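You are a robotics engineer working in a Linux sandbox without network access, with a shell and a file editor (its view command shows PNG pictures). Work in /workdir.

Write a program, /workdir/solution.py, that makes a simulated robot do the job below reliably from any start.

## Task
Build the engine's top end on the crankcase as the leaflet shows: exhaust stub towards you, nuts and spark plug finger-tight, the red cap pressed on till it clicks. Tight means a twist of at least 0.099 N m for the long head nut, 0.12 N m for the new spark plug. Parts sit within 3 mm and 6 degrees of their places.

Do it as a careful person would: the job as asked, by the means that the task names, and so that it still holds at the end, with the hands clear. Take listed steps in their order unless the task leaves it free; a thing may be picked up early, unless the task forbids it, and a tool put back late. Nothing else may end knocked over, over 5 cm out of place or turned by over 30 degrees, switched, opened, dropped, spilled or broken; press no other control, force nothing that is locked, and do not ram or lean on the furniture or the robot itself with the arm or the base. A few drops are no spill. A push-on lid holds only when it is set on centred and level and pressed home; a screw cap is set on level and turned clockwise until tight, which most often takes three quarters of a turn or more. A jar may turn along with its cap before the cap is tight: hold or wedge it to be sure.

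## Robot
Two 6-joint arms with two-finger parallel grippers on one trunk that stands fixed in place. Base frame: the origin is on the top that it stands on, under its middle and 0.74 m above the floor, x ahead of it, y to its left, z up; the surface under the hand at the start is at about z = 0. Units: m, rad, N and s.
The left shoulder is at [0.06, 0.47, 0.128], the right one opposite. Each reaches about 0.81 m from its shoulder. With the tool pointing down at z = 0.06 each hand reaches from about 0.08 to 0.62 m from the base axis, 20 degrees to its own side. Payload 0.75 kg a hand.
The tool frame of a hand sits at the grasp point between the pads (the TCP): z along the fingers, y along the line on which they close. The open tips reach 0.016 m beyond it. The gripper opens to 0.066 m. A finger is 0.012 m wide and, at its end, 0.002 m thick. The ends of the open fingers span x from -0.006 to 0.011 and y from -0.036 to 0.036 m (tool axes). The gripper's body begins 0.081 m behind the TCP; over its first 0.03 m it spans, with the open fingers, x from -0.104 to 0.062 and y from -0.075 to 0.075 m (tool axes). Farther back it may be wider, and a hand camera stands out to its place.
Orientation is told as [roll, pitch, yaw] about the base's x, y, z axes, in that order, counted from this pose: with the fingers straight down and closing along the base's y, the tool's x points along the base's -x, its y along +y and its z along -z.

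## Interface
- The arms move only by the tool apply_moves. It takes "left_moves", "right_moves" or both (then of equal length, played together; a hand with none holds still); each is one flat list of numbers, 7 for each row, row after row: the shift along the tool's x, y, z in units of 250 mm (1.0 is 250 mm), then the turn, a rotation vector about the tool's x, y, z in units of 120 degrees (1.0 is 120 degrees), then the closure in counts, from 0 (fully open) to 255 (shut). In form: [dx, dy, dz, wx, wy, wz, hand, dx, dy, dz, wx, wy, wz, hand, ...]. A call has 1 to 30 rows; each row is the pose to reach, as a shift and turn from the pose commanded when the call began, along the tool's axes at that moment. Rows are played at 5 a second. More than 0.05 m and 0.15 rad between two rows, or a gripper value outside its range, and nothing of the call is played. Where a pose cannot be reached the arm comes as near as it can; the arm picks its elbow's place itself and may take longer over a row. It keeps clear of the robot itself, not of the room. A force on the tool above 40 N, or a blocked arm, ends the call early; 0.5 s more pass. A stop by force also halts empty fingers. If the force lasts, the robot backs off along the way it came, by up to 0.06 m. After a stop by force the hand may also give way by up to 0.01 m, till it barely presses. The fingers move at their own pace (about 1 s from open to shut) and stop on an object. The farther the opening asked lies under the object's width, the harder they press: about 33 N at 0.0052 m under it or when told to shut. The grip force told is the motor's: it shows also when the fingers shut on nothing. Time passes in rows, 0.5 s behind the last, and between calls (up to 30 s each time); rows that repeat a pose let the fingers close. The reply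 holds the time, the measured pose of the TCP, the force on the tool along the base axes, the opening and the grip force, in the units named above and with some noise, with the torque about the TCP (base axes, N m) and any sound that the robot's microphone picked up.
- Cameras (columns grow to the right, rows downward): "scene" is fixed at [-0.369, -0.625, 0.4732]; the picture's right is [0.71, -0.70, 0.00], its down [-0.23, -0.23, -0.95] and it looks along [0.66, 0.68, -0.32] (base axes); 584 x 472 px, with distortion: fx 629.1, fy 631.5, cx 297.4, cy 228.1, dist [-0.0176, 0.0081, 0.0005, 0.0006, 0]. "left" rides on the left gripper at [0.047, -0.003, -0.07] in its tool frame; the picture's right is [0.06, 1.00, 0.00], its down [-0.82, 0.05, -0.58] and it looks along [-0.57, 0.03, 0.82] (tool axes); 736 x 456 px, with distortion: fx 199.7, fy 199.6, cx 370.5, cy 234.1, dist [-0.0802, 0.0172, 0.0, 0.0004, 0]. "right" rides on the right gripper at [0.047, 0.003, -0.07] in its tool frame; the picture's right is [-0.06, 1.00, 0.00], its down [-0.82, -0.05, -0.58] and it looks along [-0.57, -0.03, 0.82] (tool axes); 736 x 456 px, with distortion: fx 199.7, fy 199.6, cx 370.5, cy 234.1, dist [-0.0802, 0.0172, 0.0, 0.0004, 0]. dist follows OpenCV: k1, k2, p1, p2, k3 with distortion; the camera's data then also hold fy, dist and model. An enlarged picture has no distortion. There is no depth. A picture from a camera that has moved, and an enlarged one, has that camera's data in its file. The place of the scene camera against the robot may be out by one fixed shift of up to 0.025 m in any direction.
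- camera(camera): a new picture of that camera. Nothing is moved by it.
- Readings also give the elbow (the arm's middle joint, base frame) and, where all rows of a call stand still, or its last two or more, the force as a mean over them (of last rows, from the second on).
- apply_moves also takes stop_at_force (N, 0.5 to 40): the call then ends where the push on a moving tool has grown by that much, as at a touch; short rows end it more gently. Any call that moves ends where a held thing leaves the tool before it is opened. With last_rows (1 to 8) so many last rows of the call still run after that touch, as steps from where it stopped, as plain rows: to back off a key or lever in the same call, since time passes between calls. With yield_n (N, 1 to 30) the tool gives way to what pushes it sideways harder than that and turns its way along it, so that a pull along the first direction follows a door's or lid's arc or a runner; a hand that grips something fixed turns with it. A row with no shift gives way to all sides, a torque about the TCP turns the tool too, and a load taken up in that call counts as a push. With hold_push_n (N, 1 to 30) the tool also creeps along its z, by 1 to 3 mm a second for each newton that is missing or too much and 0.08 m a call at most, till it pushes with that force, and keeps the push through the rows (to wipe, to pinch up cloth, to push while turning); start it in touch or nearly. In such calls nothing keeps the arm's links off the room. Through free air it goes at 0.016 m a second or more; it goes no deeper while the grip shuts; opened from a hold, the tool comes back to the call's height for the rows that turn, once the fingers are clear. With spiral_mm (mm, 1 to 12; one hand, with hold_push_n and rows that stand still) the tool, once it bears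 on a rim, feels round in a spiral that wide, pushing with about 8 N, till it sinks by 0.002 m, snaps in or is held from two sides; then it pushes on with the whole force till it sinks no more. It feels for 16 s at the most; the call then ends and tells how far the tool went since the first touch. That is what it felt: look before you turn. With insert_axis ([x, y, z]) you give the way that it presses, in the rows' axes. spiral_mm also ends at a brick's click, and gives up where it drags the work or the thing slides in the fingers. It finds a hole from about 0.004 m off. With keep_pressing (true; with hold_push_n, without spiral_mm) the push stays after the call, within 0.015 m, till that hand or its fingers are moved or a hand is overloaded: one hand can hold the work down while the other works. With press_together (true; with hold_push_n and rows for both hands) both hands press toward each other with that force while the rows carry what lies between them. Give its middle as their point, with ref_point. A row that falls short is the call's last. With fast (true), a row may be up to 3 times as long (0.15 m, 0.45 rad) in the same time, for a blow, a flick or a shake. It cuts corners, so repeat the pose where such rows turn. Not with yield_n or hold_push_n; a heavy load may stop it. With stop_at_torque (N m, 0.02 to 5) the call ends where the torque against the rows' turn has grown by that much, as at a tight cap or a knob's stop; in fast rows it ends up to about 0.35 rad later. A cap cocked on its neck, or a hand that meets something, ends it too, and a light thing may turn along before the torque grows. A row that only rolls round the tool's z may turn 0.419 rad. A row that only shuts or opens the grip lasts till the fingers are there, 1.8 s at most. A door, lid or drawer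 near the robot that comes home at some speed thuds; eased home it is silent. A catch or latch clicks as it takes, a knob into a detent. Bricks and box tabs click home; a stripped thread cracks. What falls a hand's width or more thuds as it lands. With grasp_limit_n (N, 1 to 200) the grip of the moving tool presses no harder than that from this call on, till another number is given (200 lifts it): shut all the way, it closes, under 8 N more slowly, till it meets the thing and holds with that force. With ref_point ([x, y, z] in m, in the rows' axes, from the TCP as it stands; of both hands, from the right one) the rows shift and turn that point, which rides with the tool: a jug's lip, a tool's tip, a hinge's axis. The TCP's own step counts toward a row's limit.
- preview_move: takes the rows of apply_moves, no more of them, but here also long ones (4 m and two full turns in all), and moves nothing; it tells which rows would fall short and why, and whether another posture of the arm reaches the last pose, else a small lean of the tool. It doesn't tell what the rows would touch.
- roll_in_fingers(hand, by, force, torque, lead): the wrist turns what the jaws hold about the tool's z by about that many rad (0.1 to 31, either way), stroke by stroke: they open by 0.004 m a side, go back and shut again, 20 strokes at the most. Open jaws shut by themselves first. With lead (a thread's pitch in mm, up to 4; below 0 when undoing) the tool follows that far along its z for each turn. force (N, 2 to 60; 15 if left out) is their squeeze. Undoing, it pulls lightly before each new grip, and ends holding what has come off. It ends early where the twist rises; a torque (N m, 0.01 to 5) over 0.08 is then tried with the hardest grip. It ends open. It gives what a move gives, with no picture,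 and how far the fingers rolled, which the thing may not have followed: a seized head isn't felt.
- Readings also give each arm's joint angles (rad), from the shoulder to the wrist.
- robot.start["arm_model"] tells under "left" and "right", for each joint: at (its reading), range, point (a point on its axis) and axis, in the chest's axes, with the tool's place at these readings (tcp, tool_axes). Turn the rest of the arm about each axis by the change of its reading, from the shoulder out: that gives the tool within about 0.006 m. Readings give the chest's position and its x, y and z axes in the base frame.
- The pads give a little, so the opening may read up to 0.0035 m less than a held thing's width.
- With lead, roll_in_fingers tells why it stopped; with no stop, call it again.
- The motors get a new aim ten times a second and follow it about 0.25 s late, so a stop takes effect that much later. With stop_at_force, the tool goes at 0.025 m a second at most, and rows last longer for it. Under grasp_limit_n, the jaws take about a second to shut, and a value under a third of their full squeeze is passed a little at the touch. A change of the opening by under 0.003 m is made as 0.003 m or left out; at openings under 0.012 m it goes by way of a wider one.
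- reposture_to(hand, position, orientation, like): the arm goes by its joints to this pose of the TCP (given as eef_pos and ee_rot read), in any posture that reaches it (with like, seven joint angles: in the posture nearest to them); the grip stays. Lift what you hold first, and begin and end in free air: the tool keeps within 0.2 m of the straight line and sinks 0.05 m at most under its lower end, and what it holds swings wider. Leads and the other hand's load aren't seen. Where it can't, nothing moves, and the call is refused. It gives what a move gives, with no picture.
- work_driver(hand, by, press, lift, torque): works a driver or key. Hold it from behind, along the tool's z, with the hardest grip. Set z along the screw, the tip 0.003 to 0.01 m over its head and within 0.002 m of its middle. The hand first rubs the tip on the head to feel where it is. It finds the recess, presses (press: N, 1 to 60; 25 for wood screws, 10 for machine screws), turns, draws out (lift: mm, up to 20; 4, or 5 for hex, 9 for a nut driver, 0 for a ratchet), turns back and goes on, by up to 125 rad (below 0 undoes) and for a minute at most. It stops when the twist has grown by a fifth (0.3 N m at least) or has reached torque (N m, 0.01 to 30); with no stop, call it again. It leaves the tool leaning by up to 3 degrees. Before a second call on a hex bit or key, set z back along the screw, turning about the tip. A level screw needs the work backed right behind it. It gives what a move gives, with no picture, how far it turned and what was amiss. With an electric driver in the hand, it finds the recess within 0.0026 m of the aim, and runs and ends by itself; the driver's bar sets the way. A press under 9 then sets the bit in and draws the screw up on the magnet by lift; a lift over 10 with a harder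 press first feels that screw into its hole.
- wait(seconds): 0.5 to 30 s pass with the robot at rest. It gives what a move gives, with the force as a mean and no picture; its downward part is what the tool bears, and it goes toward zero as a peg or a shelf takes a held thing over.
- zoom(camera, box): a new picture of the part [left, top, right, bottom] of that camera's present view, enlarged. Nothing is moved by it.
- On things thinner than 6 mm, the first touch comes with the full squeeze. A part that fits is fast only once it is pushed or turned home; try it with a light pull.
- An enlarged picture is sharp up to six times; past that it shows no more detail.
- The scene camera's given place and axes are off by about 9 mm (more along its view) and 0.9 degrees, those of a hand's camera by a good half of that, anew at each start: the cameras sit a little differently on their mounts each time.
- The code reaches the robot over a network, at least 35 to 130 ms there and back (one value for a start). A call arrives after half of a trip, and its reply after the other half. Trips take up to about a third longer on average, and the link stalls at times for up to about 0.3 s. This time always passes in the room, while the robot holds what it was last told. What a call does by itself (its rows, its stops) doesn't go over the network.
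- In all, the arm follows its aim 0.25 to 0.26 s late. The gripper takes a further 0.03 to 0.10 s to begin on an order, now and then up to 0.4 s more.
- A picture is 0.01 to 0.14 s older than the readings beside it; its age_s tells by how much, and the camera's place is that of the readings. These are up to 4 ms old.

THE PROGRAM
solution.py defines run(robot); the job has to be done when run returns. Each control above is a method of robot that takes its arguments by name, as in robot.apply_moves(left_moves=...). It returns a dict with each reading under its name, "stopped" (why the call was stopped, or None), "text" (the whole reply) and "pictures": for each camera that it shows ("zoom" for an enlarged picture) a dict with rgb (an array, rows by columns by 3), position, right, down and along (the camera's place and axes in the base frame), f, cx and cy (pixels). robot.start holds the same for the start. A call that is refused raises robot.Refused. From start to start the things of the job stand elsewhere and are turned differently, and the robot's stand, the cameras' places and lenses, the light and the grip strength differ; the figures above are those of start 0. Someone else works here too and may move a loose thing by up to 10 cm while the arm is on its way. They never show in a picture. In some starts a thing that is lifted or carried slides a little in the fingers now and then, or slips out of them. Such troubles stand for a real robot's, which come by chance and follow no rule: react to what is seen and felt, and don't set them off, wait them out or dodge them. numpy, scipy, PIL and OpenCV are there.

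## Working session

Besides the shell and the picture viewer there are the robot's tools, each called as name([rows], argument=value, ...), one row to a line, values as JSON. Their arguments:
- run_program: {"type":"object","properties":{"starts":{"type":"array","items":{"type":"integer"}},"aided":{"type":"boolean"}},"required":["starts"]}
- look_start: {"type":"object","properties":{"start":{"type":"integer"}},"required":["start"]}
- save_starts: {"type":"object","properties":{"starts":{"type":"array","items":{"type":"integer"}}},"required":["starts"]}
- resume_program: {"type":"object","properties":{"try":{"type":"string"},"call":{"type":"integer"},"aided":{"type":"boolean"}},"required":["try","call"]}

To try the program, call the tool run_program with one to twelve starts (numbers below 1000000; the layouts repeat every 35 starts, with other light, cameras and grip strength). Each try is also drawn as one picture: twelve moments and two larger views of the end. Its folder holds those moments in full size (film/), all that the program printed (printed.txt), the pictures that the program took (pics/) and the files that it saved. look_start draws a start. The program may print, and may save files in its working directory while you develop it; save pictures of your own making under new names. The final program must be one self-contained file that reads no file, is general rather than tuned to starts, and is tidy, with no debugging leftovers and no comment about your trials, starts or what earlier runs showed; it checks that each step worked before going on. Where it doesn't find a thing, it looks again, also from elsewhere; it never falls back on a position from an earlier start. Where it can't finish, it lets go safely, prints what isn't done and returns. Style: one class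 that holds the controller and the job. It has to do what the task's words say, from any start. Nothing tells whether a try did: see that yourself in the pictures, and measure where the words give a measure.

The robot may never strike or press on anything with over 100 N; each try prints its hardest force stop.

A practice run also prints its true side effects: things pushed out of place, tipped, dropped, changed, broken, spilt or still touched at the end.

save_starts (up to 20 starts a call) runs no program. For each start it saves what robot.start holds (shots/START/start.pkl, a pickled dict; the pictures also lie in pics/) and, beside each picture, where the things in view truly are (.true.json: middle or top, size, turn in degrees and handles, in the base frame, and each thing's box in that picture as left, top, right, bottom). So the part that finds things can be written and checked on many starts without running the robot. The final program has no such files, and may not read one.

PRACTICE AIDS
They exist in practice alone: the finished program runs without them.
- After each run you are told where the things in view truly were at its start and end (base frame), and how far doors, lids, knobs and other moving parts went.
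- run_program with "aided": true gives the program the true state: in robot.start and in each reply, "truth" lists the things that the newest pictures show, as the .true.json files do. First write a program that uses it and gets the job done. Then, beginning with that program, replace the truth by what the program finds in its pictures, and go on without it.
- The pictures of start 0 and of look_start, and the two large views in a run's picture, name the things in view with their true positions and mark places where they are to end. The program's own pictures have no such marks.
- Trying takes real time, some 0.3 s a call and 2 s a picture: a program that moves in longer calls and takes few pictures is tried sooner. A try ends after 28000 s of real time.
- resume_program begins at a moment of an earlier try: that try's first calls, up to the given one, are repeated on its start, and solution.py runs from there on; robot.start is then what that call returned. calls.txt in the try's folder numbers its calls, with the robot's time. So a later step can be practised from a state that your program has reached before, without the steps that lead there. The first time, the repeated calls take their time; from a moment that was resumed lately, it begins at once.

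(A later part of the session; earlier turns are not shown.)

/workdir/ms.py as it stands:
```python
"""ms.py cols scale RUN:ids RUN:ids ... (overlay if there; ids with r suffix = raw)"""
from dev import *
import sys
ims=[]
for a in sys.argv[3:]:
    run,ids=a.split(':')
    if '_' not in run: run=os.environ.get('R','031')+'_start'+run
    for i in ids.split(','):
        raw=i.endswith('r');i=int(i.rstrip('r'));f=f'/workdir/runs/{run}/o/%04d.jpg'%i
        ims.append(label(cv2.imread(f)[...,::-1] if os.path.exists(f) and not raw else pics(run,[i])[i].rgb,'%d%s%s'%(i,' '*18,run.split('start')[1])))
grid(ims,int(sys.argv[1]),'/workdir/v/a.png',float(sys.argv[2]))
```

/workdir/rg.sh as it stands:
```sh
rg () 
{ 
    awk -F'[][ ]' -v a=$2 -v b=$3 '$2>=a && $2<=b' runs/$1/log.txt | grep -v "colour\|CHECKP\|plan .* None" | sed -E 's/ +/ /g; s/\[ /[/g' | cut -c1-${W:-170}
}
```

```bash
cd /workdir && source rg.sh && W=190 rg 045_start238 0 99999 | grep -v "settled\|perch\|found\|lowered\|brass" | head -170
```

```text
[519 p0] resumed [('left', array([0.267, 0.055, 0.103, -0.851, 0.054, -3.342])), ('right', array([0.001, 0.02 , -0.011, -0. , 0.004, 0.002]))]
[521 p0] ==== STEP 8 washer
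[521 p0] TRY washer t 951.8 real 1 cpu 0
[525 p1] examine washer [0.1, 0.1] True [0.2577 -0.1118 0.0206]
[564 p19] board 0.8 0.6 [0.2884 -0.1783 0. ]
[567 p20] examine washer [0.81, 0.15, 0.82, 0.19, 0.16, 0.2, 0.16, 0.16, 0.82] True [0.1091 0.1266 0.008 ]
[569 p21] examine washer [0.76, 0.8, 0.25, 0.28, 0.32, 0.24, 0.22, 0.26, 0.8] True [0.1489 0.0945 0.0015]
[569 p21] plan washer ('left', 9.2, 768, array([-1.37, 0.3 , 1.91, 0.02, 0.9 , 2.09]), array([-1.23, 0.32, 1.28, 0.02, 1.51, 0.38]))
[569 p21] plan washer ('left', 11.65, 1344, array([-1.37, 0.3 , 1.91, 0.02, 0.9 , 2.09]), array([-1.47, 0.55, 1.48, 0.02, 1.08, 0.93]))
[569 p21] plan washer ('left', 10.85, 768, array([-1.47, 0.55, 1.48, 0.02, 1.08, 0.93]), array([-1.23, 0.32, 1.28, 0.02, 1.51, 0.38]))
[569 p21] plan washer ('left', 10.79, 1344, array([-1.37, 0.3 , 1.91, 0.02, 0.9 , 2.09]), array([-1.48, 0.75, 1.11, 0.02, 1.24, 1.18]))
[569 p21] plan washer ('left', 8.65, 768, array([-1.48, 0.75, 1.11, 0.02, 1.24, 1.18]), array([-1.23, 0.32, 1.28, 0.02, 1.51, 0.38]))
[569 p21] plan washer ('left', 10.58, 1344, array([-1.37, 0.3 , 1.91, 0.02, 0.9 , 2.09]), array([-0.87, 0.6 , 1.4 , 0.02, 1.11, -1.35]))
[569 p21] plan washer ('left', 8.39, 744, array([-0.87, 0.6 , 1.4 , 0.02, 1.11, -1.35]), array([-1.23, 0.32, 1.28, 0.02, 1.51, 0.38]))
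[569 p21] plan washer ('right', 12.6, 1344, array([1.4 , 0.93, 0.78, 0.02, 1.45, -0.95]), array([1.49, 0.21, 2.06, 0.02, 0.89, 0.18]))
[569 p21] plan washer ('right', 13.71, 768, array([1.49, 0.21, 2.06, 0.02, 0.89, 0.18]), array([1.25, 0.77, 0.52, 0.02, 1.87, 2.56]))
[569 p21] plan washer ('left', 11.14, 1344, array([-1.37, 0.3 , 1.91, 0.02, 0.9 , 2.09]), array([-0.89, 0.86, 0.91, 0.02, 1.34, -1.9 ]))
[569 p21] plan washer ('left', 8.95, 744, array([-0.89, 0.86, 0.91, 0.02, 1.34, -1.9 ]), array([-1.23, 0.32, 1.28, 0.02, 1.51, 0.38]))
[569 p21] plan washer ('left', 11.87, 1344, array([-1.37, 0.3 , 1.91, 0.02, 0.9 , 2.09]), array([-1.45, 0.37, 1.79, 0.02, 0.95, 2.52]))
[569 p21] plan washer ('left', 11.01, 768, array([-1.45, 0.37, 1.79, 0.02, 0.95, 2.79]), array([-1.23, 0.32, 1.28, 0.02, 1.51, 0.38]))
[569 p21] plan washer ('left', 10.62, 1344, array([-1.37, 0.3 , 1.91, 0.02, 0.9 , 2.09]), array([-1.29, 0.15, 2.14, 0.02, 0.82, 0.86]))
[569 p21] plan washer ('left', 8.43, 744, array([-1.29, 0.15, 2.14, 0.02, 0.82, 0.86]), array([-1.23, 0.32, 1.28, 0.02, 1.51, 0.38]))
[569 p21] plan washer ('left', 10.54, 1344, array([-1.37, 0.3 , 1.91, 0.02, 0.9 , 2.09]), array([-0.85, 0.39, 1.76, 0.02, 0.96, -1.07]))
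[569 p21] plan washer ('left', 8.35, 744, array([-0.85, 0.39, 1.76, 0.02, 0.96, -1.07]), array([-1.23, 0.32, 1.28, 0.02, 1.51, 0.38]))
[569 p21] plan washer ('left', 10.55, 1344, array([-1.37, 0.3 , 1.91, 0.02, 0.9 , 2.09]), array([-0.77, 0.51, 1.56, 0.02, 1.05, 1.11]))
[569 p21] plan washer ('left', 8.36, 744, array([-0.77, 0.51, 1.56, 0.02, 1.05, 1.11]), array([-1.23, 0.32, 1.28, 0.02, 1.51, 0.38]))
[569 p21] plan washer ('right', 12.72, 1344, array([1.4 , 0.93, 0.78, 0.02, 1.45, -0.95]), array([1.48, 0.05, 2.29, 0.02, 0.82, 0.17]))
[569 p21] plan washer ('right', 13.83, 744, array([1.48, 0.05, 2.29, 0.02, 0.82, 0.17]), array([1.25, 0.77, 0.52, 0.02, 1.87, 2.56]))
[569 p21] plan washer ('left', 10.61, 1344, array([-1.37, 0.3 , 1.91, 0.02, 0.9 , 2.09]), array([-1.08, 0.17, 2.12, 0.02, 0.83, -0.51]))
[569 p21] plan washer ('left', 8.42, 744, array([-1.08, 0.17, 2.12, 0.02, 0.83, -0.51]), array([-1.23, 0.32, 1.28, 0.02, 1.51, 0.38]))
[569 p21] plan washer ('left', 10.57, 1344, array([-1.37, 0.3 , 1.91, 0.02, 0.9 , 2.09]), array([-0.94, 0.25, 1.99, 0.02, 0.87, -0.11]))
[569 p21] plan washer ('left', 8.38, 744, array([-0.94, 0.25, 1.99, 0.02, 0.87, -0.11]), array([-1.23, 0.32, 1.28, 0.02, 1.51, 0.38]))
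[573 p22] look washer [0.79] [-1.7 -2.2 -0.2 0. 0. 0. ]
[575 p23] look washer [0.86] [0.3 0.8 -0.2 0. 0. 0. ]
[581 p23] pressed 3 [0.1 -1. 2.1] [-3.1, 11.6, 8.8] 
[582 p24] look washer [0.82] [-0.5 -0.5 0.2 0. 0. 0. ]
[583 p24] closed 0.0148 [-0.7 -0.3 -0. 5.6 -1.5 2.9]
[586 p25] look washer [0.85, 0.73, 0.77, 0.66] [0.5 -0. 0.1 1.7 0.4 0. ]
[587 p26] studs 0.49 [0.5 0.6 1.5 -1.1 1.6 7.4]
[592 p27] look washer [0.86, 0.69, 0.79, 0.66] [0. 0. 0. -14. -0.3 -0. ]
[593 p28] studs 0.48 [-0.8 -0.3 0.1 -0.6 -0.6 0.8]
[597 p29] look washer [0.65, 0.55, 0.47, 0.06] [-0. 0. 0.5 -60.7 -0.7 -0.1]
[601 p30] studs 0.48 [0.3 0.5 1.3 -1.1 1.5 5.7]
[602 p31] look washer [0.85, 0.79, 0.57] [0.5 -0. -1.6 5.4 2.2 0. ]
[602 p31] over seat washer True -0.6
[602 p31] ==== STEP 9 washer
[602 p31] TRY washer t 1092.5 real 182 cpu 53
[605 p32] examine washer [0.26, 0.41] True [0.3731 -0.2544 0.017 ]
[605 p32] plan washer ('right', 5.61, 408, array([0.38, 0.71, 1.38, 0.4 , 1.76, 0.46]), array([0.95, 0.13, 1.77, 0.73, 0.71, -1.07]))
[608 p33] look washer [0.39] [-2.7 -0.1 0. 15. 106.7 34. ]
[610 p34] look washer [0.35] [0.2 0.3 -0. 0.4 2.5 0.7]
[615 p35] look washer [0.4] [0.1 0.2 -0. 1.3 -2.1 14. ]
[616 p35] closed 0.0 [0.1 -0.1 0.5 13.8 7.2 -11.2]
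[617 p35] TROUBLE the fingers missed the washer 
[621 p35] TRY washer t 1116.6 real 203 cpu 54
[625 p36] examine washer [0.82, 0.82, 0.27, 0.25, 0.24, 0.23, 0.26, 0.2, 0.82] True [0.3161 0.0339 0.0015]
[625 p36] plan washer ('right', 28.23, 744, array([0.86, 0.97, 0.85, 0.62, 1.48, 1.29]), array([0.99, 0.16, 1.65, 0.45, 0.86, 2.35]))
[625 p36] plan washer ('left', 55.27, 1368, array([-0.81, 0.66, 1.44, -0.66, 1.12, -1.22]), array([-1.49, 1.17, 0.43, 0.09, 2.11, 0.14]))
[625 p36] plan washer ('right', 11.81, 768, array([1.43, 0.53, 1.52, 0.02, 1.11, -2.5 ]), array([1.12, 0.58, 0.86, 0.02, 1.72, -0.45]))
[625 p36] plan washer ('right', 44.86, 1368, array([0.86, 0.97, 0.85, 0.62, 1.48, 1.29]), array([1.56, 0.18, 2.29, -1.15, 0.33, -1.57]))
[625 p36] plan washer ('right', 9.28, 768, array([1.41, 0.37, 1.81, 0.02, 0.99, -2.25]), array([1.12, 0.58, 0.86, 0.02, 1.72, -0.45]))
[625 p36] plan washer ('right', 46.55, 1368, array([0.86, 0.97, 0.85, 0.62, 1.48, 1.29]), array([0.89, 0.96, 0.86, 0.59, 1.02, 1.96]))
[625 p36] plan washer ('left', 9.96, 744, array([-0.87, 0.6 , 1.4 , 0.02, 1.11, -1.35]), array([-1.17, 0.65, 0.73, 0.02, 1.73, 0.44]))
[625 p36] plan washer ('right', 44.46, 1368, array([0.86, 0.97, 0.85, 0.62, 1.48, 1.29]), array([1.85, 0.18, 2.3 , -0.92, 0.77, -1.08]))
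[625 p36] plan washer ('right', 9.17, 744, array([1.49, 0.21, 2.06, 0.02, 0.89, 0.18]), array([1.12, 0.58, 0.86, 0.02, 1.72, -0.45]))
[625 p36] plan washer ('right', 45.55, 1368, array([0.86, 0.97, 0.85, 0.62, 1.48, 1.29]), array([0.8 , 0.77, 1.22, 0.62, 0.79, 2.02]))
[625 p36] plan washer ('left', 10.52, 744, array([-0.89, 0.86, 0.91, 0.02, 1.34, -1.9 ]), array([-1.17, 0.65, 0.73, 0.02, 1.73, 0.44]))
[625 p36] plan washer ('left', 47.47, 1368, array([-0.81, 0.66, 1.44, -0.66, 1.12, -1.22]), array([-1.6 , 0.19, 2.27, 1.2 , 0.29, 1.55]))
[625 p36] plan washer ('right', 11.18, 768, array([1.44, 0.75, 1.12, 0.02, 1.29, -0.65]), array([1.12, 0.58, 0.86, 0.02, 1.72, -0.45]))
[625 p36] plan washer ('left', 46.67, 1368, array([-0.81, 0.66, 1.44, -0.66, 1.12, -1.22]), array([-0.89, 0.24, 2.19, -0.73, 0.95, -0.85]))
[625 p36] plan washer ('left', 10.0, 744, array([-1.29, 0.15, 2.14, 0.02, 0.82, 0.86]), array([-1.17, 0.65, 0.73, 0.02, 1.73, 0.44]))
[625 p36] plan washer ('left', 46.85, 1368, array([-0.81, 0.66, 1.44, -0.66, 1.12, -1.22]), array([-1.08, 0.24, 2.2 , 1.11, 0.45, 1.44]))
[625 p36] plan washer ('left', 9.92, 744, array([-0.85, 0.39, 1.76, 0.02, 0.96, -1.07]), array([-1.17, 0.65, 0.73, 0.02, 1.73, 0.44]))
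[625 p36] plan washer ('left', 46.61, 1368, array([-0.81, 0.66, 1.44, -0.66, 1.12, -1.22]), array([-0.99, 0.37, 1.97, 0.95, 0.61, 1.47]))
[625 p36] plan washer ('left', 9.93, 744, array([-0.77, 0.51, 1.56, 0.02, 1.05, 1.11]), array([-1.17, 0.65, 0.73, 0.02, 1.73, 0.44]))
[625 p36] plan washer ('right', 44.25, 1368, array([0.86, 0.97, 0.85, 0.62, 1.48, 1.29]), array([1.43, 0.45, 1.83, 0.1 , 1.49, 0.09]))
[625 p36] plan washer ('right', 9.28, 744, array([1.48, 0.05, 2.29, 0.02, 0.82, 0.17]), array([1.12, 0.58, 0.86, 0.02, 1.72, -0.45]))
[625 p36] plan washer ('left', 46.58, 1368, array([-0.81, 0.66, 1.44, -0.66, 1.12, -1.22]), array([-0.81, 0.44, 1.85, -0.41, 1.31, -0.56]))
[625 p36] plan washer ('left', 9.98, 744, array([-1.08, 0.17, 2.12, 0.02, 0.83, -0.51]), array([-1.17, 0.65, 0.73, 0.02, 1.73, 0.44]))
[625 p36] plan washer ('left', 46.57, 1368, array([-0.81, 0.66, 1.44, -0.66, 1.12, -1.22]), array([-0.67, 0.49, 1.75, -0.46, 1.3 , -0.66]))
[625 p36] plan washer ('left', 9.95, 744, array([-0.94, 0.25, 1.99, 0.02, 0.87, -0.11]), array([-1.17, 0.65, 0.73, 0.02, 1.73, 0.44]))
[625 p36] plan washer ('right', 44.46, 1344, array([0.86, 0.97, 0.85, 0.62, 1.48, 1.29]), array([1.85, 0.18, 2.3 , -0.92, 0.78, -1.08]))
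[625 p36] plan washer ('left', 46.79, 1344, array([-0.81, 0.66, 1.44, -0.66, 1.12, -1.22]), array([-0.93, 0.31, 2.07, 1.02, 0.39, 1.66]))
[625 p36] plan washer ('right', 44.29, 1344, array([0.86, 0.97, 0.85, 0.62, 1.48, 1.29]), array([1.8 , 0.33, 2.05, -0.43, 1.27, -0.57]))
[628 p37] look washer [0.89] [1. 1.6 -0.1 0. 0. 0. ]
[630 p38] look washer [0.81] [0.4 -1. -0.1 0. 0. 0. ]
[640 p39] look washer [0.81] [0.4 0. 0.1 0. 0. 0. ]
[641 p39] closed 0.0 [-1.8 -0.9 3.4 12.5 8. 4.2]
[642 p39] TROUBLE the fingers missed the washer 
[646 p39] TRY washer t 1180.8 real 291 cpu 95
[649 p40] examine washer [0.22, 0.28] True [0.3703 -0.2548 0.017 ]
[687 p58] board 0.78 0.47 [0.2893 -0.1778 0. ]
[690 p59] examine washer [0.82, 0.18, 0.82, 0.22, 0.13, 0.19, 0.16, 0.17, 0.82] True [0.11 0.1274 0.008 ]
[690 p59] plan washer ('left', 6.47, 672, array([-0.92, 0.37, 2.23, -1.13, 1.1 , 2.56]), array([-1.05, 0.2 , 1.59, -0.39, 0.82, -2.38]))
[693 p60] look washer [0.79] [0.9 -1.3 -0.1 -16.4 25.7 -0.5]
[695 p61] look washer [0.83] [-1.1 -0.3 0.4 5.9 -9.1 2.3]
[701 p62] look washer [0.84] [0.3 -0.7 0.5 2.3 -3.8 -1.8]
[702 p62] closed 0.014 [-0.4 0.7 -0.5 5.3 2. -1.2]
[706 p63] look washer [0.84, 0.79, 0.72, 0.51] [-0.5 0. 0.1 -8.6 -0.8 0. ]
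[707 p64] studs 0.51 [0. 1.6 1.4 -1.1 0.5 8.6]
[712 p65] look washer [0.81, 0.79, 0.74, 0.56] [-0. 0. -0. -2.4 -0.1 -0. ]
[713 p66] studs 0.53 [-0.2 -0.6 0.4 -0.9 1.4 -2.9]
[717 p67] look washer [0.86, 0.79, 0.72, 0.51] [0. 0. 0.1 -1.9 -0.3 0. ]
[721 p68] studs 0.54 [-1. 1.4 1.5 -1.7 0.4 13.6]
[722 p69] look washer [0.9, 0.79, 0.52] [-0.2 -0.9 -0.9 -1.1 -4.3 -0. ]
[722 p69] over seat washer True 0.1
[722 p69] ==== STEP 10 washer
[722 p69] TRY washer t 1284.0 real 465 cpu 114
[725 p70] examine washer [0.82, 0.82, 0.3, 0.25, 0.29, 0.33, 0.28, 0.21, 0.82] True [0.3088 0.0399 0.0016]
[725 p70] plan washer ('left', 29.2, 744, array([-0.88, 0.96, 0.86, -0.43, 1.71, -0.81]), array([-0.97, 0.05, 1.79, -0.45, 0.81, -2.26]))
[725 p70] plan washer ('left', 53.98, 1320, array([-0.88, 0.96, 0.86, -0.43, 1.71, -0.81]), array([-1.49, 1.17, 0.43, 0.09, 2.11, 0.14]))
[725 p70] plan washer ('left', 10.93, 768, array([-1.47, 0.55, 1.48, 0.02, 1.08, 0.93]), array([-1.12, 0.41, 1.14, 0.02, 1.56, 0.49]))
[725 p70] plan washer ('left', 45.28, 1320, array([-0.88, 0.96, 0.86, -0.43, 1.71, -0.81]), array([-0.64, 0.5 , 1.74, -0.78, 0.82, -1.36]))
[725 p70] plan washer ('left', 8.47, 744, array([-0.87, 0.6 , 1.4 , 0.02, 1.11, -1.35]), array([-1.12, 0.41, 1.14, 0.02, 1.56, 0.49]))
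[725 p70] plan washer ('left', 45.37, 1320, array([-0.88, 0.96, 0.86, -0.43, 1.71, -0.81]), array([-0.78, 0.55, 1.65, -0.66, 0.48, -2.04]))
[725 p70] plan washer ('left', 9.03, 744, array([-0.89, 0.86, 0.91, 0.02, 1.34, -1.9 ]), array([-1.12, 0.41, 1.14, 0.02, 1.56, 0.49]))
[725 p70] plan washer ('left', 45.56, 1320, array([-0.88, 0.96, 0.86, -0.43, 1.71, -0.81]), array([-1.08, 0.24, 2.2 , 1.11, 0.45, 1.44]))
[725 p70] plan washer ('left', 8.43, 744, array([-0.85, 0.39, 1.76, 0.02, 0.96, -1.07]), array([-1.12, 0.41, 1.14, 0.02, 1.56, 0.49]))
[725 p70] plan washer ('left', 46.18, 1320, array([-0.88, 0.96, 0.86, -0.43, 1.71, -0.81]), array([-1.6 , 0.19, 2.27, 1.2 , 0.29, 1.55]))
[725 p70] plan washer ('left', 11.09, 768, array([-1.45, 0.37, 1.79, 0.02, 0.95, 2.79]), array([-1.12, 0.41, 1.14, 0.02, 1.56, 0.49]))
[725 p70] plan washer ('left', 45.32, 1320, array([-0.88, 0.96, 0.86, -0.43, 1.71, -0.81]), array([-0.99, 0.37, 1.97, 0.95, 0.61, 1.47]))
[725 p70] plan washer ('left', 8.44, 744, array([-0.77, 0.51, 1.56, 0.02, 1.05, 1.11]), array([-1.12, 0.41, 1.14, 0.02, 1.56, 0.49]))
[725 p70] plan washer ('left', 45.38, 1320, array([-0.88, 0.96, 0.86, -0.43, 1.71, -0.81]), array([-0.89, 0.24, 2.19, -0.73, 0.95, -0.85]))
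[725 p70] plan washer ('left', 8.51, 744, array([-1.29, 0.15, 2.14, 0.02, 0.82, 0.86]), array([-1.12, 0.41, 1.14, 0.02, 1.56, 0.49]))
[725 p70] plan washer ('left', 45.67, 1320, array([-0.88, 0.96, 0.86, -0.43, 1.71, -0.81]), array([-1.49, 0.79, 1.18, -0.34, 0.59, -2.52]))
[725 p70] plan washer ('right', 20.12, 816, array([1.45, 0.21, 2.08, 0.07, 1.12, 0.12]), array([1.12, 0.55, 0.94, 0.13, 1.43, 2.69]))
[725 p70] plan washer ('left', 45.29, 1320, array([-0.88, 0.96, 0.86, -0.43, 1.71, -0.81]), array([-0.81, 0.44, 1.85, -0.41, 1.31, -0.56]))
[725 p70] plan washer ('left', 8.5, 744, array([-1.08, 0.17, 2.12, 0.02, 0.83, -0.51]), array([-1.12, 0.41, 1.14, 0.02, 1.56, 0.49]))
[725 p70] plan washer ('left', 45.28, 1320, array([-0.88, 0.96, 0.86, -0.43, 1.71, -0.81]), array([-0.67, 0.49, 1.75, -0.46, 1.3 , -0.66]))
[725 p70] plan washer ('left', 8.46, 744, array([-0.94, 0.25, 1.99, 0.02, 0.87, -0.11]), array([-1.12, 0.41, 1.14, 0.02, 1.56, 0.49]))
[725 p70] plan washer ('left', 45.32, 1320, array([-0.88, 0.96, 0.86, -0.43, 1.71, -0.81]), array([-0.99, 0.37, 1.98, 0.95, 0.6 , 1.47]))
[725 p70] plan washer ('left', 45.84, 1320, array([-0.88, 0.96, 0.86, -0.43, 1.71, -0.81]), array([-1.44, 0.85, 1.06, -0.51, 0.77, -2.14]))
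[725 p70] touch washer left 5.8 -0.64
[729 p71] look washer [0.0] [0. 0. 0. 0. 0. 0.]
[730 p71] rake [0.035 0.035 0. ] 0.12245578755685575
[733 p71] pressed 3 [0. 0.3 -1.9] [-1.1, 0.6, 9.1] 
[739 p72] examine washer [0.91, 0.23, 0.91] True [0.2125 -0.083 0.0081]
[739 p72] TROUBLE no arm gets its fingertips to the washer 
[744 p72] TRY washer t 1359.1 real 556 cpu 154
[746 p73] examine washer [0.11, 0.12] True [0.2599 -0.2433 0.0201]
[785 p91] board 0.79 0.57 [0.2887 -0.1783 0. ]
[788 p92] examine washer [0.87, 0.87] True [0.2801 0.0371 0.1727]
[788 p92] plan washer ('left', 7.63, 768, array([-1.11, 0.45, 1.07, 0.02, 1.59, -2.12]), array([-1.12, 0.41, 1.15, 0.02, 1.55, 0.49]))
[791 p93] look washer [0.84] [-0.3 0.2 -0.2 0. 0. 0. ]
[793 p94] look washer [0.84] [0.7 0.1 0.1 0. 0. 0. ]
[804 p95] look washer [0.82] [-0.4 -0.1 -0.1 0. 0. 0. ]
[805 p95] closed 0.0 [-0.5 0. 3.6 -6.3 -5.6 -1.4]
[806 p95] TROUBLE the fingers missed the washer 
[810 p95] TRY washer t 1442.5 real 683 cpu 171
[813 p96] examine washer [0.82, 0.84, 0.26, 0.27, 0.29, 0.26, 0.23, 0.26, 0.84] True [0.3451 0.0746 0.0015]
[813 p96] plan washer ('left', 10.47, 744, array([-0.96, 0.6 , 1.4 , 0.02, 1.11, -0.65]), array([-1.12, 0.41, 1.14, 0.02, 1.56, 0.23]))
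[813 p96] plan washer ('left', 11.23, 1320, array([-0.96, 0.6 , 1.4 , 0.02, 1.11, -0.65]), array([-1.47, 0.55, 1.48, 0.02, 1.08, 0.93]))
[813 p96] plan washer ('left', 12.54, 768, array([-1.47, 0.55, 1.48, 0.02, 1.08, 0.93]), array([-1.12, 0.41, 1.14, 0.02, 1.56, 0.23]))
[813 p96] plan washer ('left', 10.37, 1320, array([-0.96, 0.6 , 1.4 , 0.02, 1.11, -0.65]), array([-1.48, 0.75, 1.11, 0.02, 1.24, 1.18]))
[813 p96] plan washer ('left', 10.34, 768, array([-1.48, 0.75, 1.11, 0.02, 1.24, 1.18]), array([-1.12, 0.41, 1.14, 0.02, 1.56, 0.23]))
[813 p96] plan washer ('left', 10.16, 1320, array([-0.96, 0.6 , 1.4 , 0.02, 1.11, -0.65]), array([-0.87, 0.6 , 1.4 , 0.02, 1.11, -1.35]))
[813 p96] plan washer ('left', 10.08, 744, array([-0.87, 0.6 , 1.4 , 0.02, 1.11, -1.35]), array([-1.12, 0.41, 1.14, 0.02, 1.56, 0.23]))
[813 p96] plan washer ('left', 30.75, 1512, array([-0.85, 0.54, 1.54, -0.27, 0.98, -1.7 ]), array([-1.53, 0.76, 1.12, -0.08, 0.98, -2.75]))
[813 p96] plan washer ('left', 21.13, 888, array([-1.53, 0.78, 1.08, -0.08, 1. , 0.39]), array([-1.1 , 0.21, 1.46, -0.04, 1.19, 0.27]))
[813 p96] plan washer ('left', 10.72, 1320, array([-0.96, 0.6 , 1.4 , 0.02, 1.11, -0.65]), array([-0.89, 0.86, 0.91, 0.02, 1.34, -1.9 ]))
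[813 p96] plan washer ('left', 10.65, 744, array([-0.89, 0.86, 0.91, 0.02, 1.34, -1.9 ]), array([-1.12, 0.41, 1.14, 0.02, 1.56, 0.23]))
[813 p96] plan washer ('left', 10.19, 1320, array([-0.96, 0.6 , 1.4 , 0.02, 1.11, -0.65]), array([-1.29, 0.15, 2.14, 0.02, 0.82, 0.86]))
[813 p96] plan washer ('left', 10.12, 744, array([-1.29, 0.15, 2.14, 0.02, 0.82, 0.86]), array([-1.12, 0.41, 1.14, 0.02, 1.56, 0.23]))
[813 p96] plan washer ('left', 10.12, 1320, array([-0.96, 0.6 , 1.4 , 0.02, 1.11, -0.65]), array([-0.85, 0.39, 1.76, 0.02, 0.96, -1.07]))
[813 p96] plan washer ('left', 10.05, 744, array([-0.85, 0.39, 1.76, 0.02, 0.96, -1.07]), array([-1.12, 0.41, 1.14, 0.02, 1.56, 0.23]))
[813 p96] plan washer ('left', 11.45, 1320, array([-0.96, 0.6 , 1.4 , 0.02, 1.11, -0.65]), array([-1.45, 0.37, 1.79, 0.02, 0.95, 2.52]))
[813 p96] plan washer ('left', 12.7, 768, array([-1.45, 0.37, 1.79, 0.02, 0.95, 2.79]), array([-1.12, 0.41, 1.14, 0.02, 1.56, 0.23]))
[813 p96] plan washer ('left', 10.13, 1320, array([-0.96, 0.6 , 1.4 , 0.02, 1.11, -0.65]), array([-0.77, 0.51, 1.56, 0.02, 1.05, 1.11]))
[813 p96] plan washer ('left', 10.06, 744, array([-0.77, 0.51, 1.56, 0.02, 1.05, 1.11]), array([-1.12, 0.41, 1.14, 0.02, 1.56, 0.23]))
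[813 p96] plan washer ('left', 36.35, 1512, array([-0.85, 0.54, 1.54, -0.27, 0.98, -1.7 ]), array([-1.53, 1.1 , 0.46, -0.06, 1.3 , -2.79]))
```

```bash
cd /workdir && source rg.sh && W=150 rg 045_start238 814 99999 | grep -v "settled\|perch\|found\|lowered\|brass\|plan \|board" | head -90
```

```text
[816 p97] look washer [0.79] [0.5 0.4 -0.4 0. 0. 0. ]
[818 p98] look washer [0.38] [1.8 -1.9 0.3 0. 0. 0. ]
[825 p98] pressed 3 [0.2 0.1 0.8] [8.3, -11.9, 19.4] 
[826 p99] look washer [0.21] [-0.1 1. -0.2 0. 0. 0. ]
[827 p99] closed 0.014 [0.6 0.8 -1. 1.5 3. 2.1]
[830 p100] look washer [0.82, 0.68, 0.75, 0.64] [0.5 0.3 -1.3 -8.7 -2.1 0. ]
[831 p101] studs 0.57 [1.3 -0. 1.6 0.1 -1. 6.4]
[836 p102] look washer [0.87, 0.72, 0.79, 0.66] [0. 0. -0. -3.8 -0.7 -0. ]
[837 p103] studs 0.57 [-0.5 0.1 -0.8 -0.3 0.1 0.3]
[845 p104] look washer [0.85, 0.74, 0.71, 0.26] [-0. -0. 0.3 -0.6 0.4 0. ]
[849 p105] studs 0.59 [0.1 -0.2 1.4 0.3 -1.7 4.3]
[850 p106] look washer [0.81, 0.73, 0.17] [0. 0.3 -1.9 3.7 -3.9 0. ]
[850 p106] over seat washer True -0.9
[850 p106] ==== STEP 11 washer
[850 p106] TRY washer t 1513.4 real 801 cpu 207
[853 p107] examine washer [0.31, 0.35] True [0.2791 0.0334 0.1723]
[857 p108] look washer [0.24] [-1. -2.8 0. 0. 0. 0. ]
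[859 p109] look washer [0.26] [0. -1.4 -0.3 0. 0. 0. ]
[871 p110] look washer [0.26] [-0.5 0.1 0.2 0. 0. 0. ]
[872 p110] closed 0.0 [1.3 0.7 3.1 2.9 8.8 -1.4]
[873 p110] TROUBLE the fingers missed the washer 
[877 p110] TRY washer t 1545.2 real 1061 cpu 209
[880 p111] leaning [0.23, 0.23, 0.21, 0.21, 0.2] [0.12 0.72 0.69]
[880 p111] examine washer [0.16, 0.16, 0.15, 0.41, 0.48, 0.15, 0.13, 0.33, 0.48] True [0.2143 -0.3966 0.008 ]
[883 p112] look washer [0.47] [0.8 1.3 -0. -24.5 19.5 -4.1]
[885 p113] look washer [0.53] [-0.1 -0.5 0. -33.3 26.9 4.3]
[888 p113] stopped right stopped in row 3 (right hand): the force on the tool passed its limit at 52 N (the readings are from after the stop); the com
[889 p113] TROUBLE the right arm was stopped on its way 
[893 p113] TRY washer t 1565.5 real 1079 cpu 210
[896 p114] examine washer [0.11, 0.11] True [0.2618 -0.2043 0.0206]
[936 p133] leaning [0.09, 0.07, 0.0, 0.0, 0.0] [0.54 0.47 0.7 ]
[936 p133] examine washer [0.0, 0.07, 0.0, 0.22, 0.18, 0.07, 0.04, 0.0, 0.38] True [0.2318 -0.0912 0.008 ]
[936 p133] TROUBLE no arm gets its fingertips to the washer 
[940 p133] TRY washer t 1633.1 real 1154 cpu 230
[942 p134] leaning [0.29, 0.34, 0.3, 0.23, 0.18] [0.56 0.54 0.63]
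[942 p134] examine washer [0.0, 0.04, 0.0, 0.31, 0.13, 0.05, 0.07, 0.03, 0.5] True [0.2237 -0.0629 0.008 ]
[942 p134] TROUBLE no arm gets its fingertips to the washer 
[946 p134] TRY washer t 1641.2 real 1164 cpu 234
[948 p135] examine washer [0.11, 0.11] True [0.2601 -0.2438 0.0211]
[988 p154] examine washer [0.1, 0.11] True [0.2578 -0.2433 0.0202]
[990 p155] examine washer [0.12, 0.12] True [0.2584 -0.115 0.0213]
[992 p156] examine washer [0.07, 0.09] True [0.2564 -0.1535 0.0201]
[994 p157] examine washer [0.15, 0.15] True [0.2576 -0.2045 0.0203]
[997 p158] leaning [0.15, 0.15, 0.15, 0.14, 0.14] [-0.37 -0. 0.93]
[997 p158] examine washer [0.54, 0.11, 0.52, 0.14, 0.08, 0.05, 0.08, 0.15, 0.54] True [0.1787 0.6009 0.0081]
[1036 p177] examine washer [0.1, 0.1] True [0.2618 -0.2455 0.0206]
[1038 p178] examine washer [0.12, 0.12] True [0.2595 -0.1974 0.0206]
[1040 p179] examine washer [0.09, 0.1] True [0.2636 -0.1598 0.0206]
[1042 p180] leaning [0.16, 0.15, 0.15, 0.15, 0.14] [0.04 0.33 0.94]
[1042 p180] examine washer [0.1, 0.1, 0.17, 0.48, 0.18, 0.09, 0.1, 0.08, 0.48] True [0.2322 -0.4015 0.008 ]
[1045 p181] look washer [0.5] [-1.6 1.3 0. -26.6 37.4 -26.3]
[1047 p182] look washer [0.53] [0.5 0.5 -0. -23.7 35.5 4.3]
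[1051 p183] look washer [0.06] [0.1 -0.2 0. -1.6 2.7 2.4]
[1052 p183] closed 0.0 [0.2 -0.4 -0.2 0.7 3.2 2.2]
[1053 p183] TROUBLE the fingers missed the washer 
[1057 p183] TRY washer t 1795.2 real 1338 cpu 278
[1060 p184] examine washer [0.16, 0.16] True [0.2594 -0.1121 0.0204]
[1100 p203] leaning [0.71, 0.51, 0.36, 0.32, 0.24] [-0.43 -0.91 0.01]
[1100 p203] examine washer [0.26, 0.25, 0.26] True [0.2164 -0.1016 0.0112]
[1103 p204] leaning [0.14, 0.14, 0.15, 0.15, 0.15] [0.68 -0.02 0.74]
[1103 p204] examine washer [0.52, 0.1, 0.5, 0.09, 0.08, 0.06, 0.1, 0.18, 0.52] True [0.1471 0.6004 0.0081]
[1106 p205] leaning [0.27, 0.25, 0.28, 0.25, 0.25] [-0.66 0.05 0.75]
[1106 p205] examine washer [0.16, 0.16, 0.2] True [0.2344 -0.0618 0.0015]
[1109 p206] leaning [0.15, 0.15, 0.15, 0.15, 0.14] [-0.36 -0.03 0.93]
[1109 p206] examine washer [0.54, 0.1, 0.53, 0.12, 0.02, 0.05, 0.07, 0.11, 0.54] True [0.1605 0.6008 0.008 ]
[1111 p207] examine washer [0.56, 0.09, 0.54, 0.09, 0.1, 0.06, 0.09, 0.13, 0.56] True [0.1786 0.6009 0.008 ]
[1150 p226] examine washer [0.59, 0.59] True [0.2164 -0.1003 0.0169]
[1150 p226] touch washer right 17.4 -0.64
[1153 p227] look washer [0.43] [-0.9 3.7 0.1 -89.5 35.3 8.1]
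[1154 p227] rake [-0.043 0.025 0. ] 0.06400140119233101
[1159 p227] pressed 3 [-2.3 -3. -1.3] [2.4, 0.2, 9.4] 
[1165 p228] leaning [0.23, 0.24, 0.21, 0.21, 0.18] [-0.39 -0.59 0.71]
[1165 p228] examine washer [0.24, 0.12, 0.47, 0.11, 0.09, 0.19, 0.07, 0.14, 0.48] True [0.2086 -0.3926 0.008 ]
[1169 p229] look washer [0.22] [0.6 -1.6 0. 131.4 -76.9 -3.9]
[1171 p230] look washer [0.16] [-0.2 0.2 0. -4.7 4. -8.3]
[1171 p230] TROUBLE the washer is no longer where it was 
[1175 p230] TRY washer t 1983.8 real 1530 cpu 317
[1178 p231] examine washer [0.09, 0.09] True [0.2639 -0.2484 0.021 ]
[1218 p250] examine washer [0.11, 0.11] True [0.265 -0.2028 0.0209]
[1220 p251] examine washer [0.16, 0.16] True [0.2616 -0.2458 0.0208]
[1222 p252] examine washer [0.13, 0.13] True [0.2595 -0.1573 0.0214]
[1224 p253] examine washer [0.09, 0.09] True [0.2593 -0.1169 0.0209]
[1227 p254] leaning [0.15, 0.15, 0.14, 0.16, 0.13] [-0.19 0.26 0.95]
[1227 p254] examine washer [0.12, 0.11, 0.13] True [0.2915 0.0764 0.0098]
[1266 p273] examine washer [0.11, 0.11] True [0.2643 -0.2459 0.0207]
[1268 p274] examine washer [0.12, 0.12] True [0.2587 -0.1134 0.0205]
[1270 p275] examine washer [0.15, 0.16] True [0.2595 -0.203 0.0206]
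[1272 p276] examine washer [0.1, 0.1] True [0.2611 -0.1557 0.0207]
[1275 p277] examine washer [0.01, 0.14] True [0.2587 0.076 0.016 ]
[1314 p296] examine washer [0.09, 0.09] True [0.2593 -0.1986 0.0205]
```

```bash
cd /workdir && R=045 python ms.py 4 0.5 238:32,36,71,72,92,94,95,96 && source rg.sh && W=150 rg 045_start238 788 806 | grep -v "plan "
```

```text
[788 p92] examine washer [0.87, 0.87] True [0.2801 0.0371 0.1727]
[791 p93] look washer [0.84] [-0.3 0.2 -0.2 0. 0. 0. ]
[793 p94] look washer [0.84] [0.7 0.1 0.1 0. 0. 0. ]
[794 p94] settled 1 [0.8 0.1 1.9 10.8 -0.4 -0.3]
[803 p94] settled 8 [0.7 0.5 -3.4 8. 2.7 1.4]
[804 p95] look washer [0.82] [-0.4 -0.1 -0.1 0. 0. 0. ]
[805 p95] closed 0.0 [-0.5 0. 3.6 -6.3 -5.6 -1.4]
[806 p95] TROUBLE the fingers missed the washer 
```

View /workdir/v/a.png

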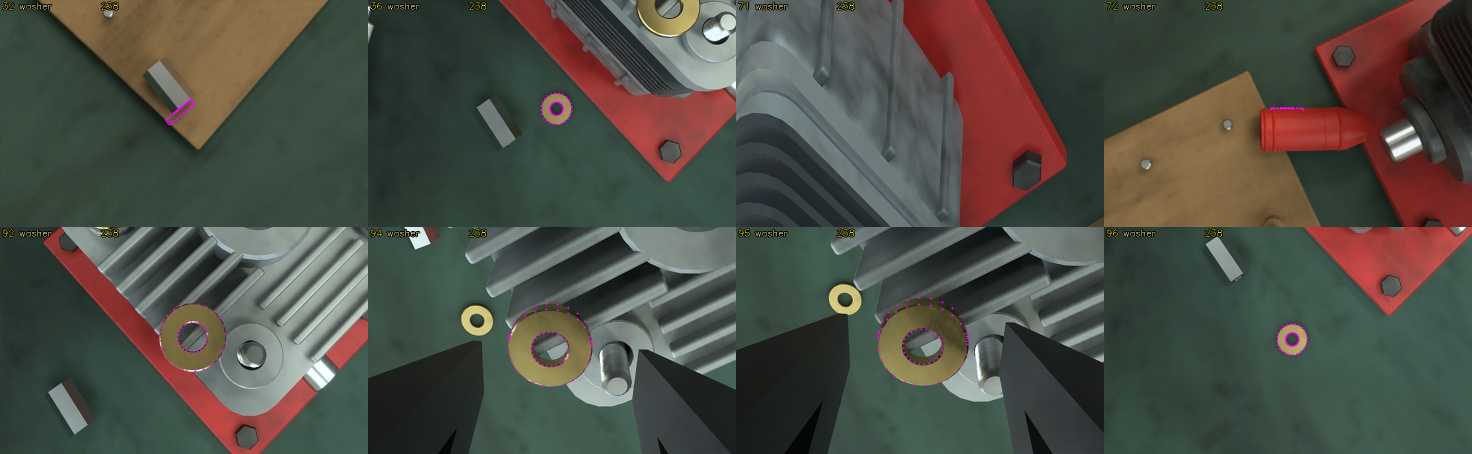

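```bash
cd /workdir && cat tr.py && python tr.py 045_start238 washer 786 812 | head -20; cat src/e_sight.py; grep -n "colour washer" runs/045_start238/log.txt | awk -F'[][ ]' '$2>0' | grep -E "\[(605|739|880|936|942|997|1042|690|625|788|567|1150) " | head -30
```

```text
"""tr.py RUN word c0 c1 : truth of things whose name has word, over calls (only changes)"""
import pickle,sys,numpy as np
run,word,c0,c1=sys.argv[1],sys.argv[2],int(sys.argv[3]),int(sys.argv[4]);last=[]
for c in pickle.load(open(f'/workdir/runs/{run}/calls.pkl','rb')):
    if c0<=c['n']<=c1:
        T=[(*t['centre'],*[t[k] for k in t if k.startswith('t') and np.isscalar(t[k])]) for t in c['reply'].get('truth',[]) if word in t['name']]
        new=[t for t in T if t not in last];last+=new
        if new: print(c['n'],c['name'],c['reply'].get('t'),new)
786 apply_moves 1419.6 [(0.217, 0.048, 0.161, 0), (0.273, -0.008, 0.161, 180), (0.281, 0.035, 0.173, 0), (0.346, 0.071, 0.002, 0)]
805 apply_moves 1437.7 [(0.273, -0.008, 0.16, 180), (0.281, 0.036, 0.172, 0)]
806 apply_moves 1438.8 [(0.277, 0.037, 0.161, 91)]
807 reposture_to 1439.6 [(0.277, 0.037, 0.161, 90)]
    # ---- fitting a thing's edges to pictures ----

    @staticmethod
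    def visible_edges(item, picture, others, reach):
        """The edge points that a picture shows of a thing, with their directions along and across."""
        eye, edges = picture.pose[:3, 3], item.shape.edges
        places, along, radius = carry(item.pose, edges[:, :3]), edges[:, 3:6] @ item.pose[:3, :3].T, edges[:, 6:]
        towards = eye - places
        towards -= along * (towards * along).sum(1, keepdims=True)
        share = np.minimum(np.abs(radius) / np.linalg.norm(towards, axis=1, keepdims=True), 1)
        places = places + np.abs(radius) * share * unit(towards) + radius * np.sqrt(1 - share ** 2) * np.cross(along, unit(towards))
        rays = unit(places - eye)
        pixels = project(picture, places)
        across = np.cross(rays, along)
        shown = ((pixels > 4).all(1) & (pixels < picture.size - 4).all(1) & (rays @ picture.pose[:3, 2] > 0.4)
                 & (np.linalg.norm(across, axis=1) > 0.15))
        blockers = [(item, -0.3 * MM)] + [(finger, 0.5 * MM) for finger in picture.fingers]
        for blocker, growth in blockers + [(other, min(reach / 3, 1.0 * MM)) for other in others]:
            shown[shown] = ~hidden_by(blocker, eye, places[shown] - rays[shown] * max(0, 3 * growth), growth)
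        return places[shown], along[shown], unit(across[shown])

    @staticmethod
    def edge_peaks(picture, places, along, across, offsets):
        """How clear an edge lies at each offset across each edge point, and its exact offset."""
        step = offsets[1] - offsets[0]
        pixel = np.median((places - picture.pose[:3, 3]) @ picture.pose[:3, 2]) / picture.fx
        span = max(step, 1.1 * pixel, 0.14 * MM)
        spots = places[:, None] + across[:, None] * offsets[:, None]
        pixels = [project(picture, spots + sign * span * across[:, None] + slide * span * along[:, None])
                  for sign in (1, -1) for slide in (-1.2, 1.2)]
        low = np.clip(np.min(pixels, (0, 1, 2)) - 8, 0, picture.size - 2).astype(int)
        high = np.clip(np.max(pixels, (0, 1, 2)) + 8, low + 2, picture.size).astype(int)
        patch = np.log(picture.rgb[low[1]:high[1], low[0]:high[0]].astype(np.float32) + 14)
        patch = cv2.GaussianBlur(patch, (0, 0), 0.6 * span / pixel)
        a, b, c, d = (sample(patch, p - low, cv2.BORDER_REPLICATE) for p in pixels)
        change = (a + b - c - d) / 2
        contrast = np.sqrt(change.mean(-1) ** 2 + 5 * change.var(-1))
        before, after = np.roll(contrast, 1, 1), np.roll(contrast, -1, 1)
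        peak = (contrast > before) & (contrast >= after)
        peak[:, [0, -1]] = False
        exact = offsets + step * np.clip(peak_offset(before, contrast, after), -0.5, 0.5)
        return peak * contrast ** 2 / (contrast ** 2 + 0.09 ** 2), exact, pixel

    def fit(self, item, pictures, play, reach, others=()):
        """Moves a thing, within its play, onto the edges in the pictures; tells what share of its own they bear out."""
        start, middle = item.pose, middle_of(item)
        amounts = np.zeros(play.shape[1])
        trials = np.random.default_rng(0).uniform(-1, 1, (1500, len(amounts)))
        trials *= np.linspace(0, 1, len(trials))[:, None] ** 0.25
        support = 0.0
        for reach in (reach, *np.geomspace(reach, 1.2 * MM, 2 + int(np.log2(reach / MM)))):
            offsets = np.linspace(-reach, reach, 33)
            found = []
            for picture in pictures:
                places, along, across = self.visible_edges(item, picture, others, reach)
                if len(places) > 3:
                    strength, exact, pixel = self.edge_peaks(picture, places, along, across, offsets)
                    slopes = np.c_[across, np.cross(places - middle_of(item), across)] @ play
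                    found.append((strength, exact, slopes, np.full((len(places), 1), max(reach / 8, 0.2 * MM, 0.5 * pixel))))
            if not found:
                return 0.0
            strength, exact, slopes, width = (np.concatenate(part) for part in zip(*found))
            change = np.zeros(len(amounts))
            if reach > 2 * MM:
                table = cv2.GaussianBlur(strength.astype(np.float32), (13, 1), 1.8)
                table = np.pad(table - table.mean(1, keepdims=True), ((0, 0), (1, 1)))[::1 + len(table) // 400]
                steps = trials * np.minimum(2.5, 0.5 * reach / (slopes.std(0) + np.abs(slopes.mean(0)) + 1e-9))
                columns = np.rint(slopes[::1 + len(slopes) // 400] @ steps.T * 16 / reach).astype(int) + 17
                merit = np.take_along_axis(table, np.clip(columns, 0, 34), 1).mean(0)
                change = steps[np.argmax(merit - 0.0015 * ((amounts + steps) ** 2).sum(1))]
            for _ in range(5):
                miss = exact - (slopes @ change)[:, None]
                likely = strength * np.exp(-0.5 * (miss / width) ** 2)
                weight = likely / (likely.sum(1, keepdims=True) + 0.15) / (3 * width) ** 2
                normal = slopes.T @ (slopes * weight.sum(1, keepdims=True)) + np.eye(len(amounts))
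                change = change + np.linalg.solve(normal, slopes.T @ (weight * miss).sum(1) - amounts - change)
            amounts += change
            item.pose = nudged(frame(middle), play @ amounts) @ frame(-middle) @ start
            support = likely.max(1).sum() / max(len(likely), 0.25 * len(item.shape.edges) * len(pictures))
        return support

95:[567 p20] colour washer [0.34 0.43] 0.28
147:[605 p32] colour washer [0.35 0.64] 0.22
159:[625 p36] colour washer [0.75 0.76] 0.53
269:[690 p59] colour washer [0.33 0.45] 0.28
327:[739 p72] colour washer [0.74 0.88] 0.53
415:[788 p92] colour washer [0.77 0.78] 0.54
490:[880 p111] colour washer [0.51 0.65] 0.31
569:[936 p133] colour washer [0.52 1.26] 0.33
588:[942 p134] colour washer [1.2  1.66] 1.03
679:[997 p158] colour washer [0.08 0.09] 0.1
745:[1042 p180] colour washer [0.65 0.67] 0.41
934:[1150 p226] colour washer [1.53 1.63] 1.3
```

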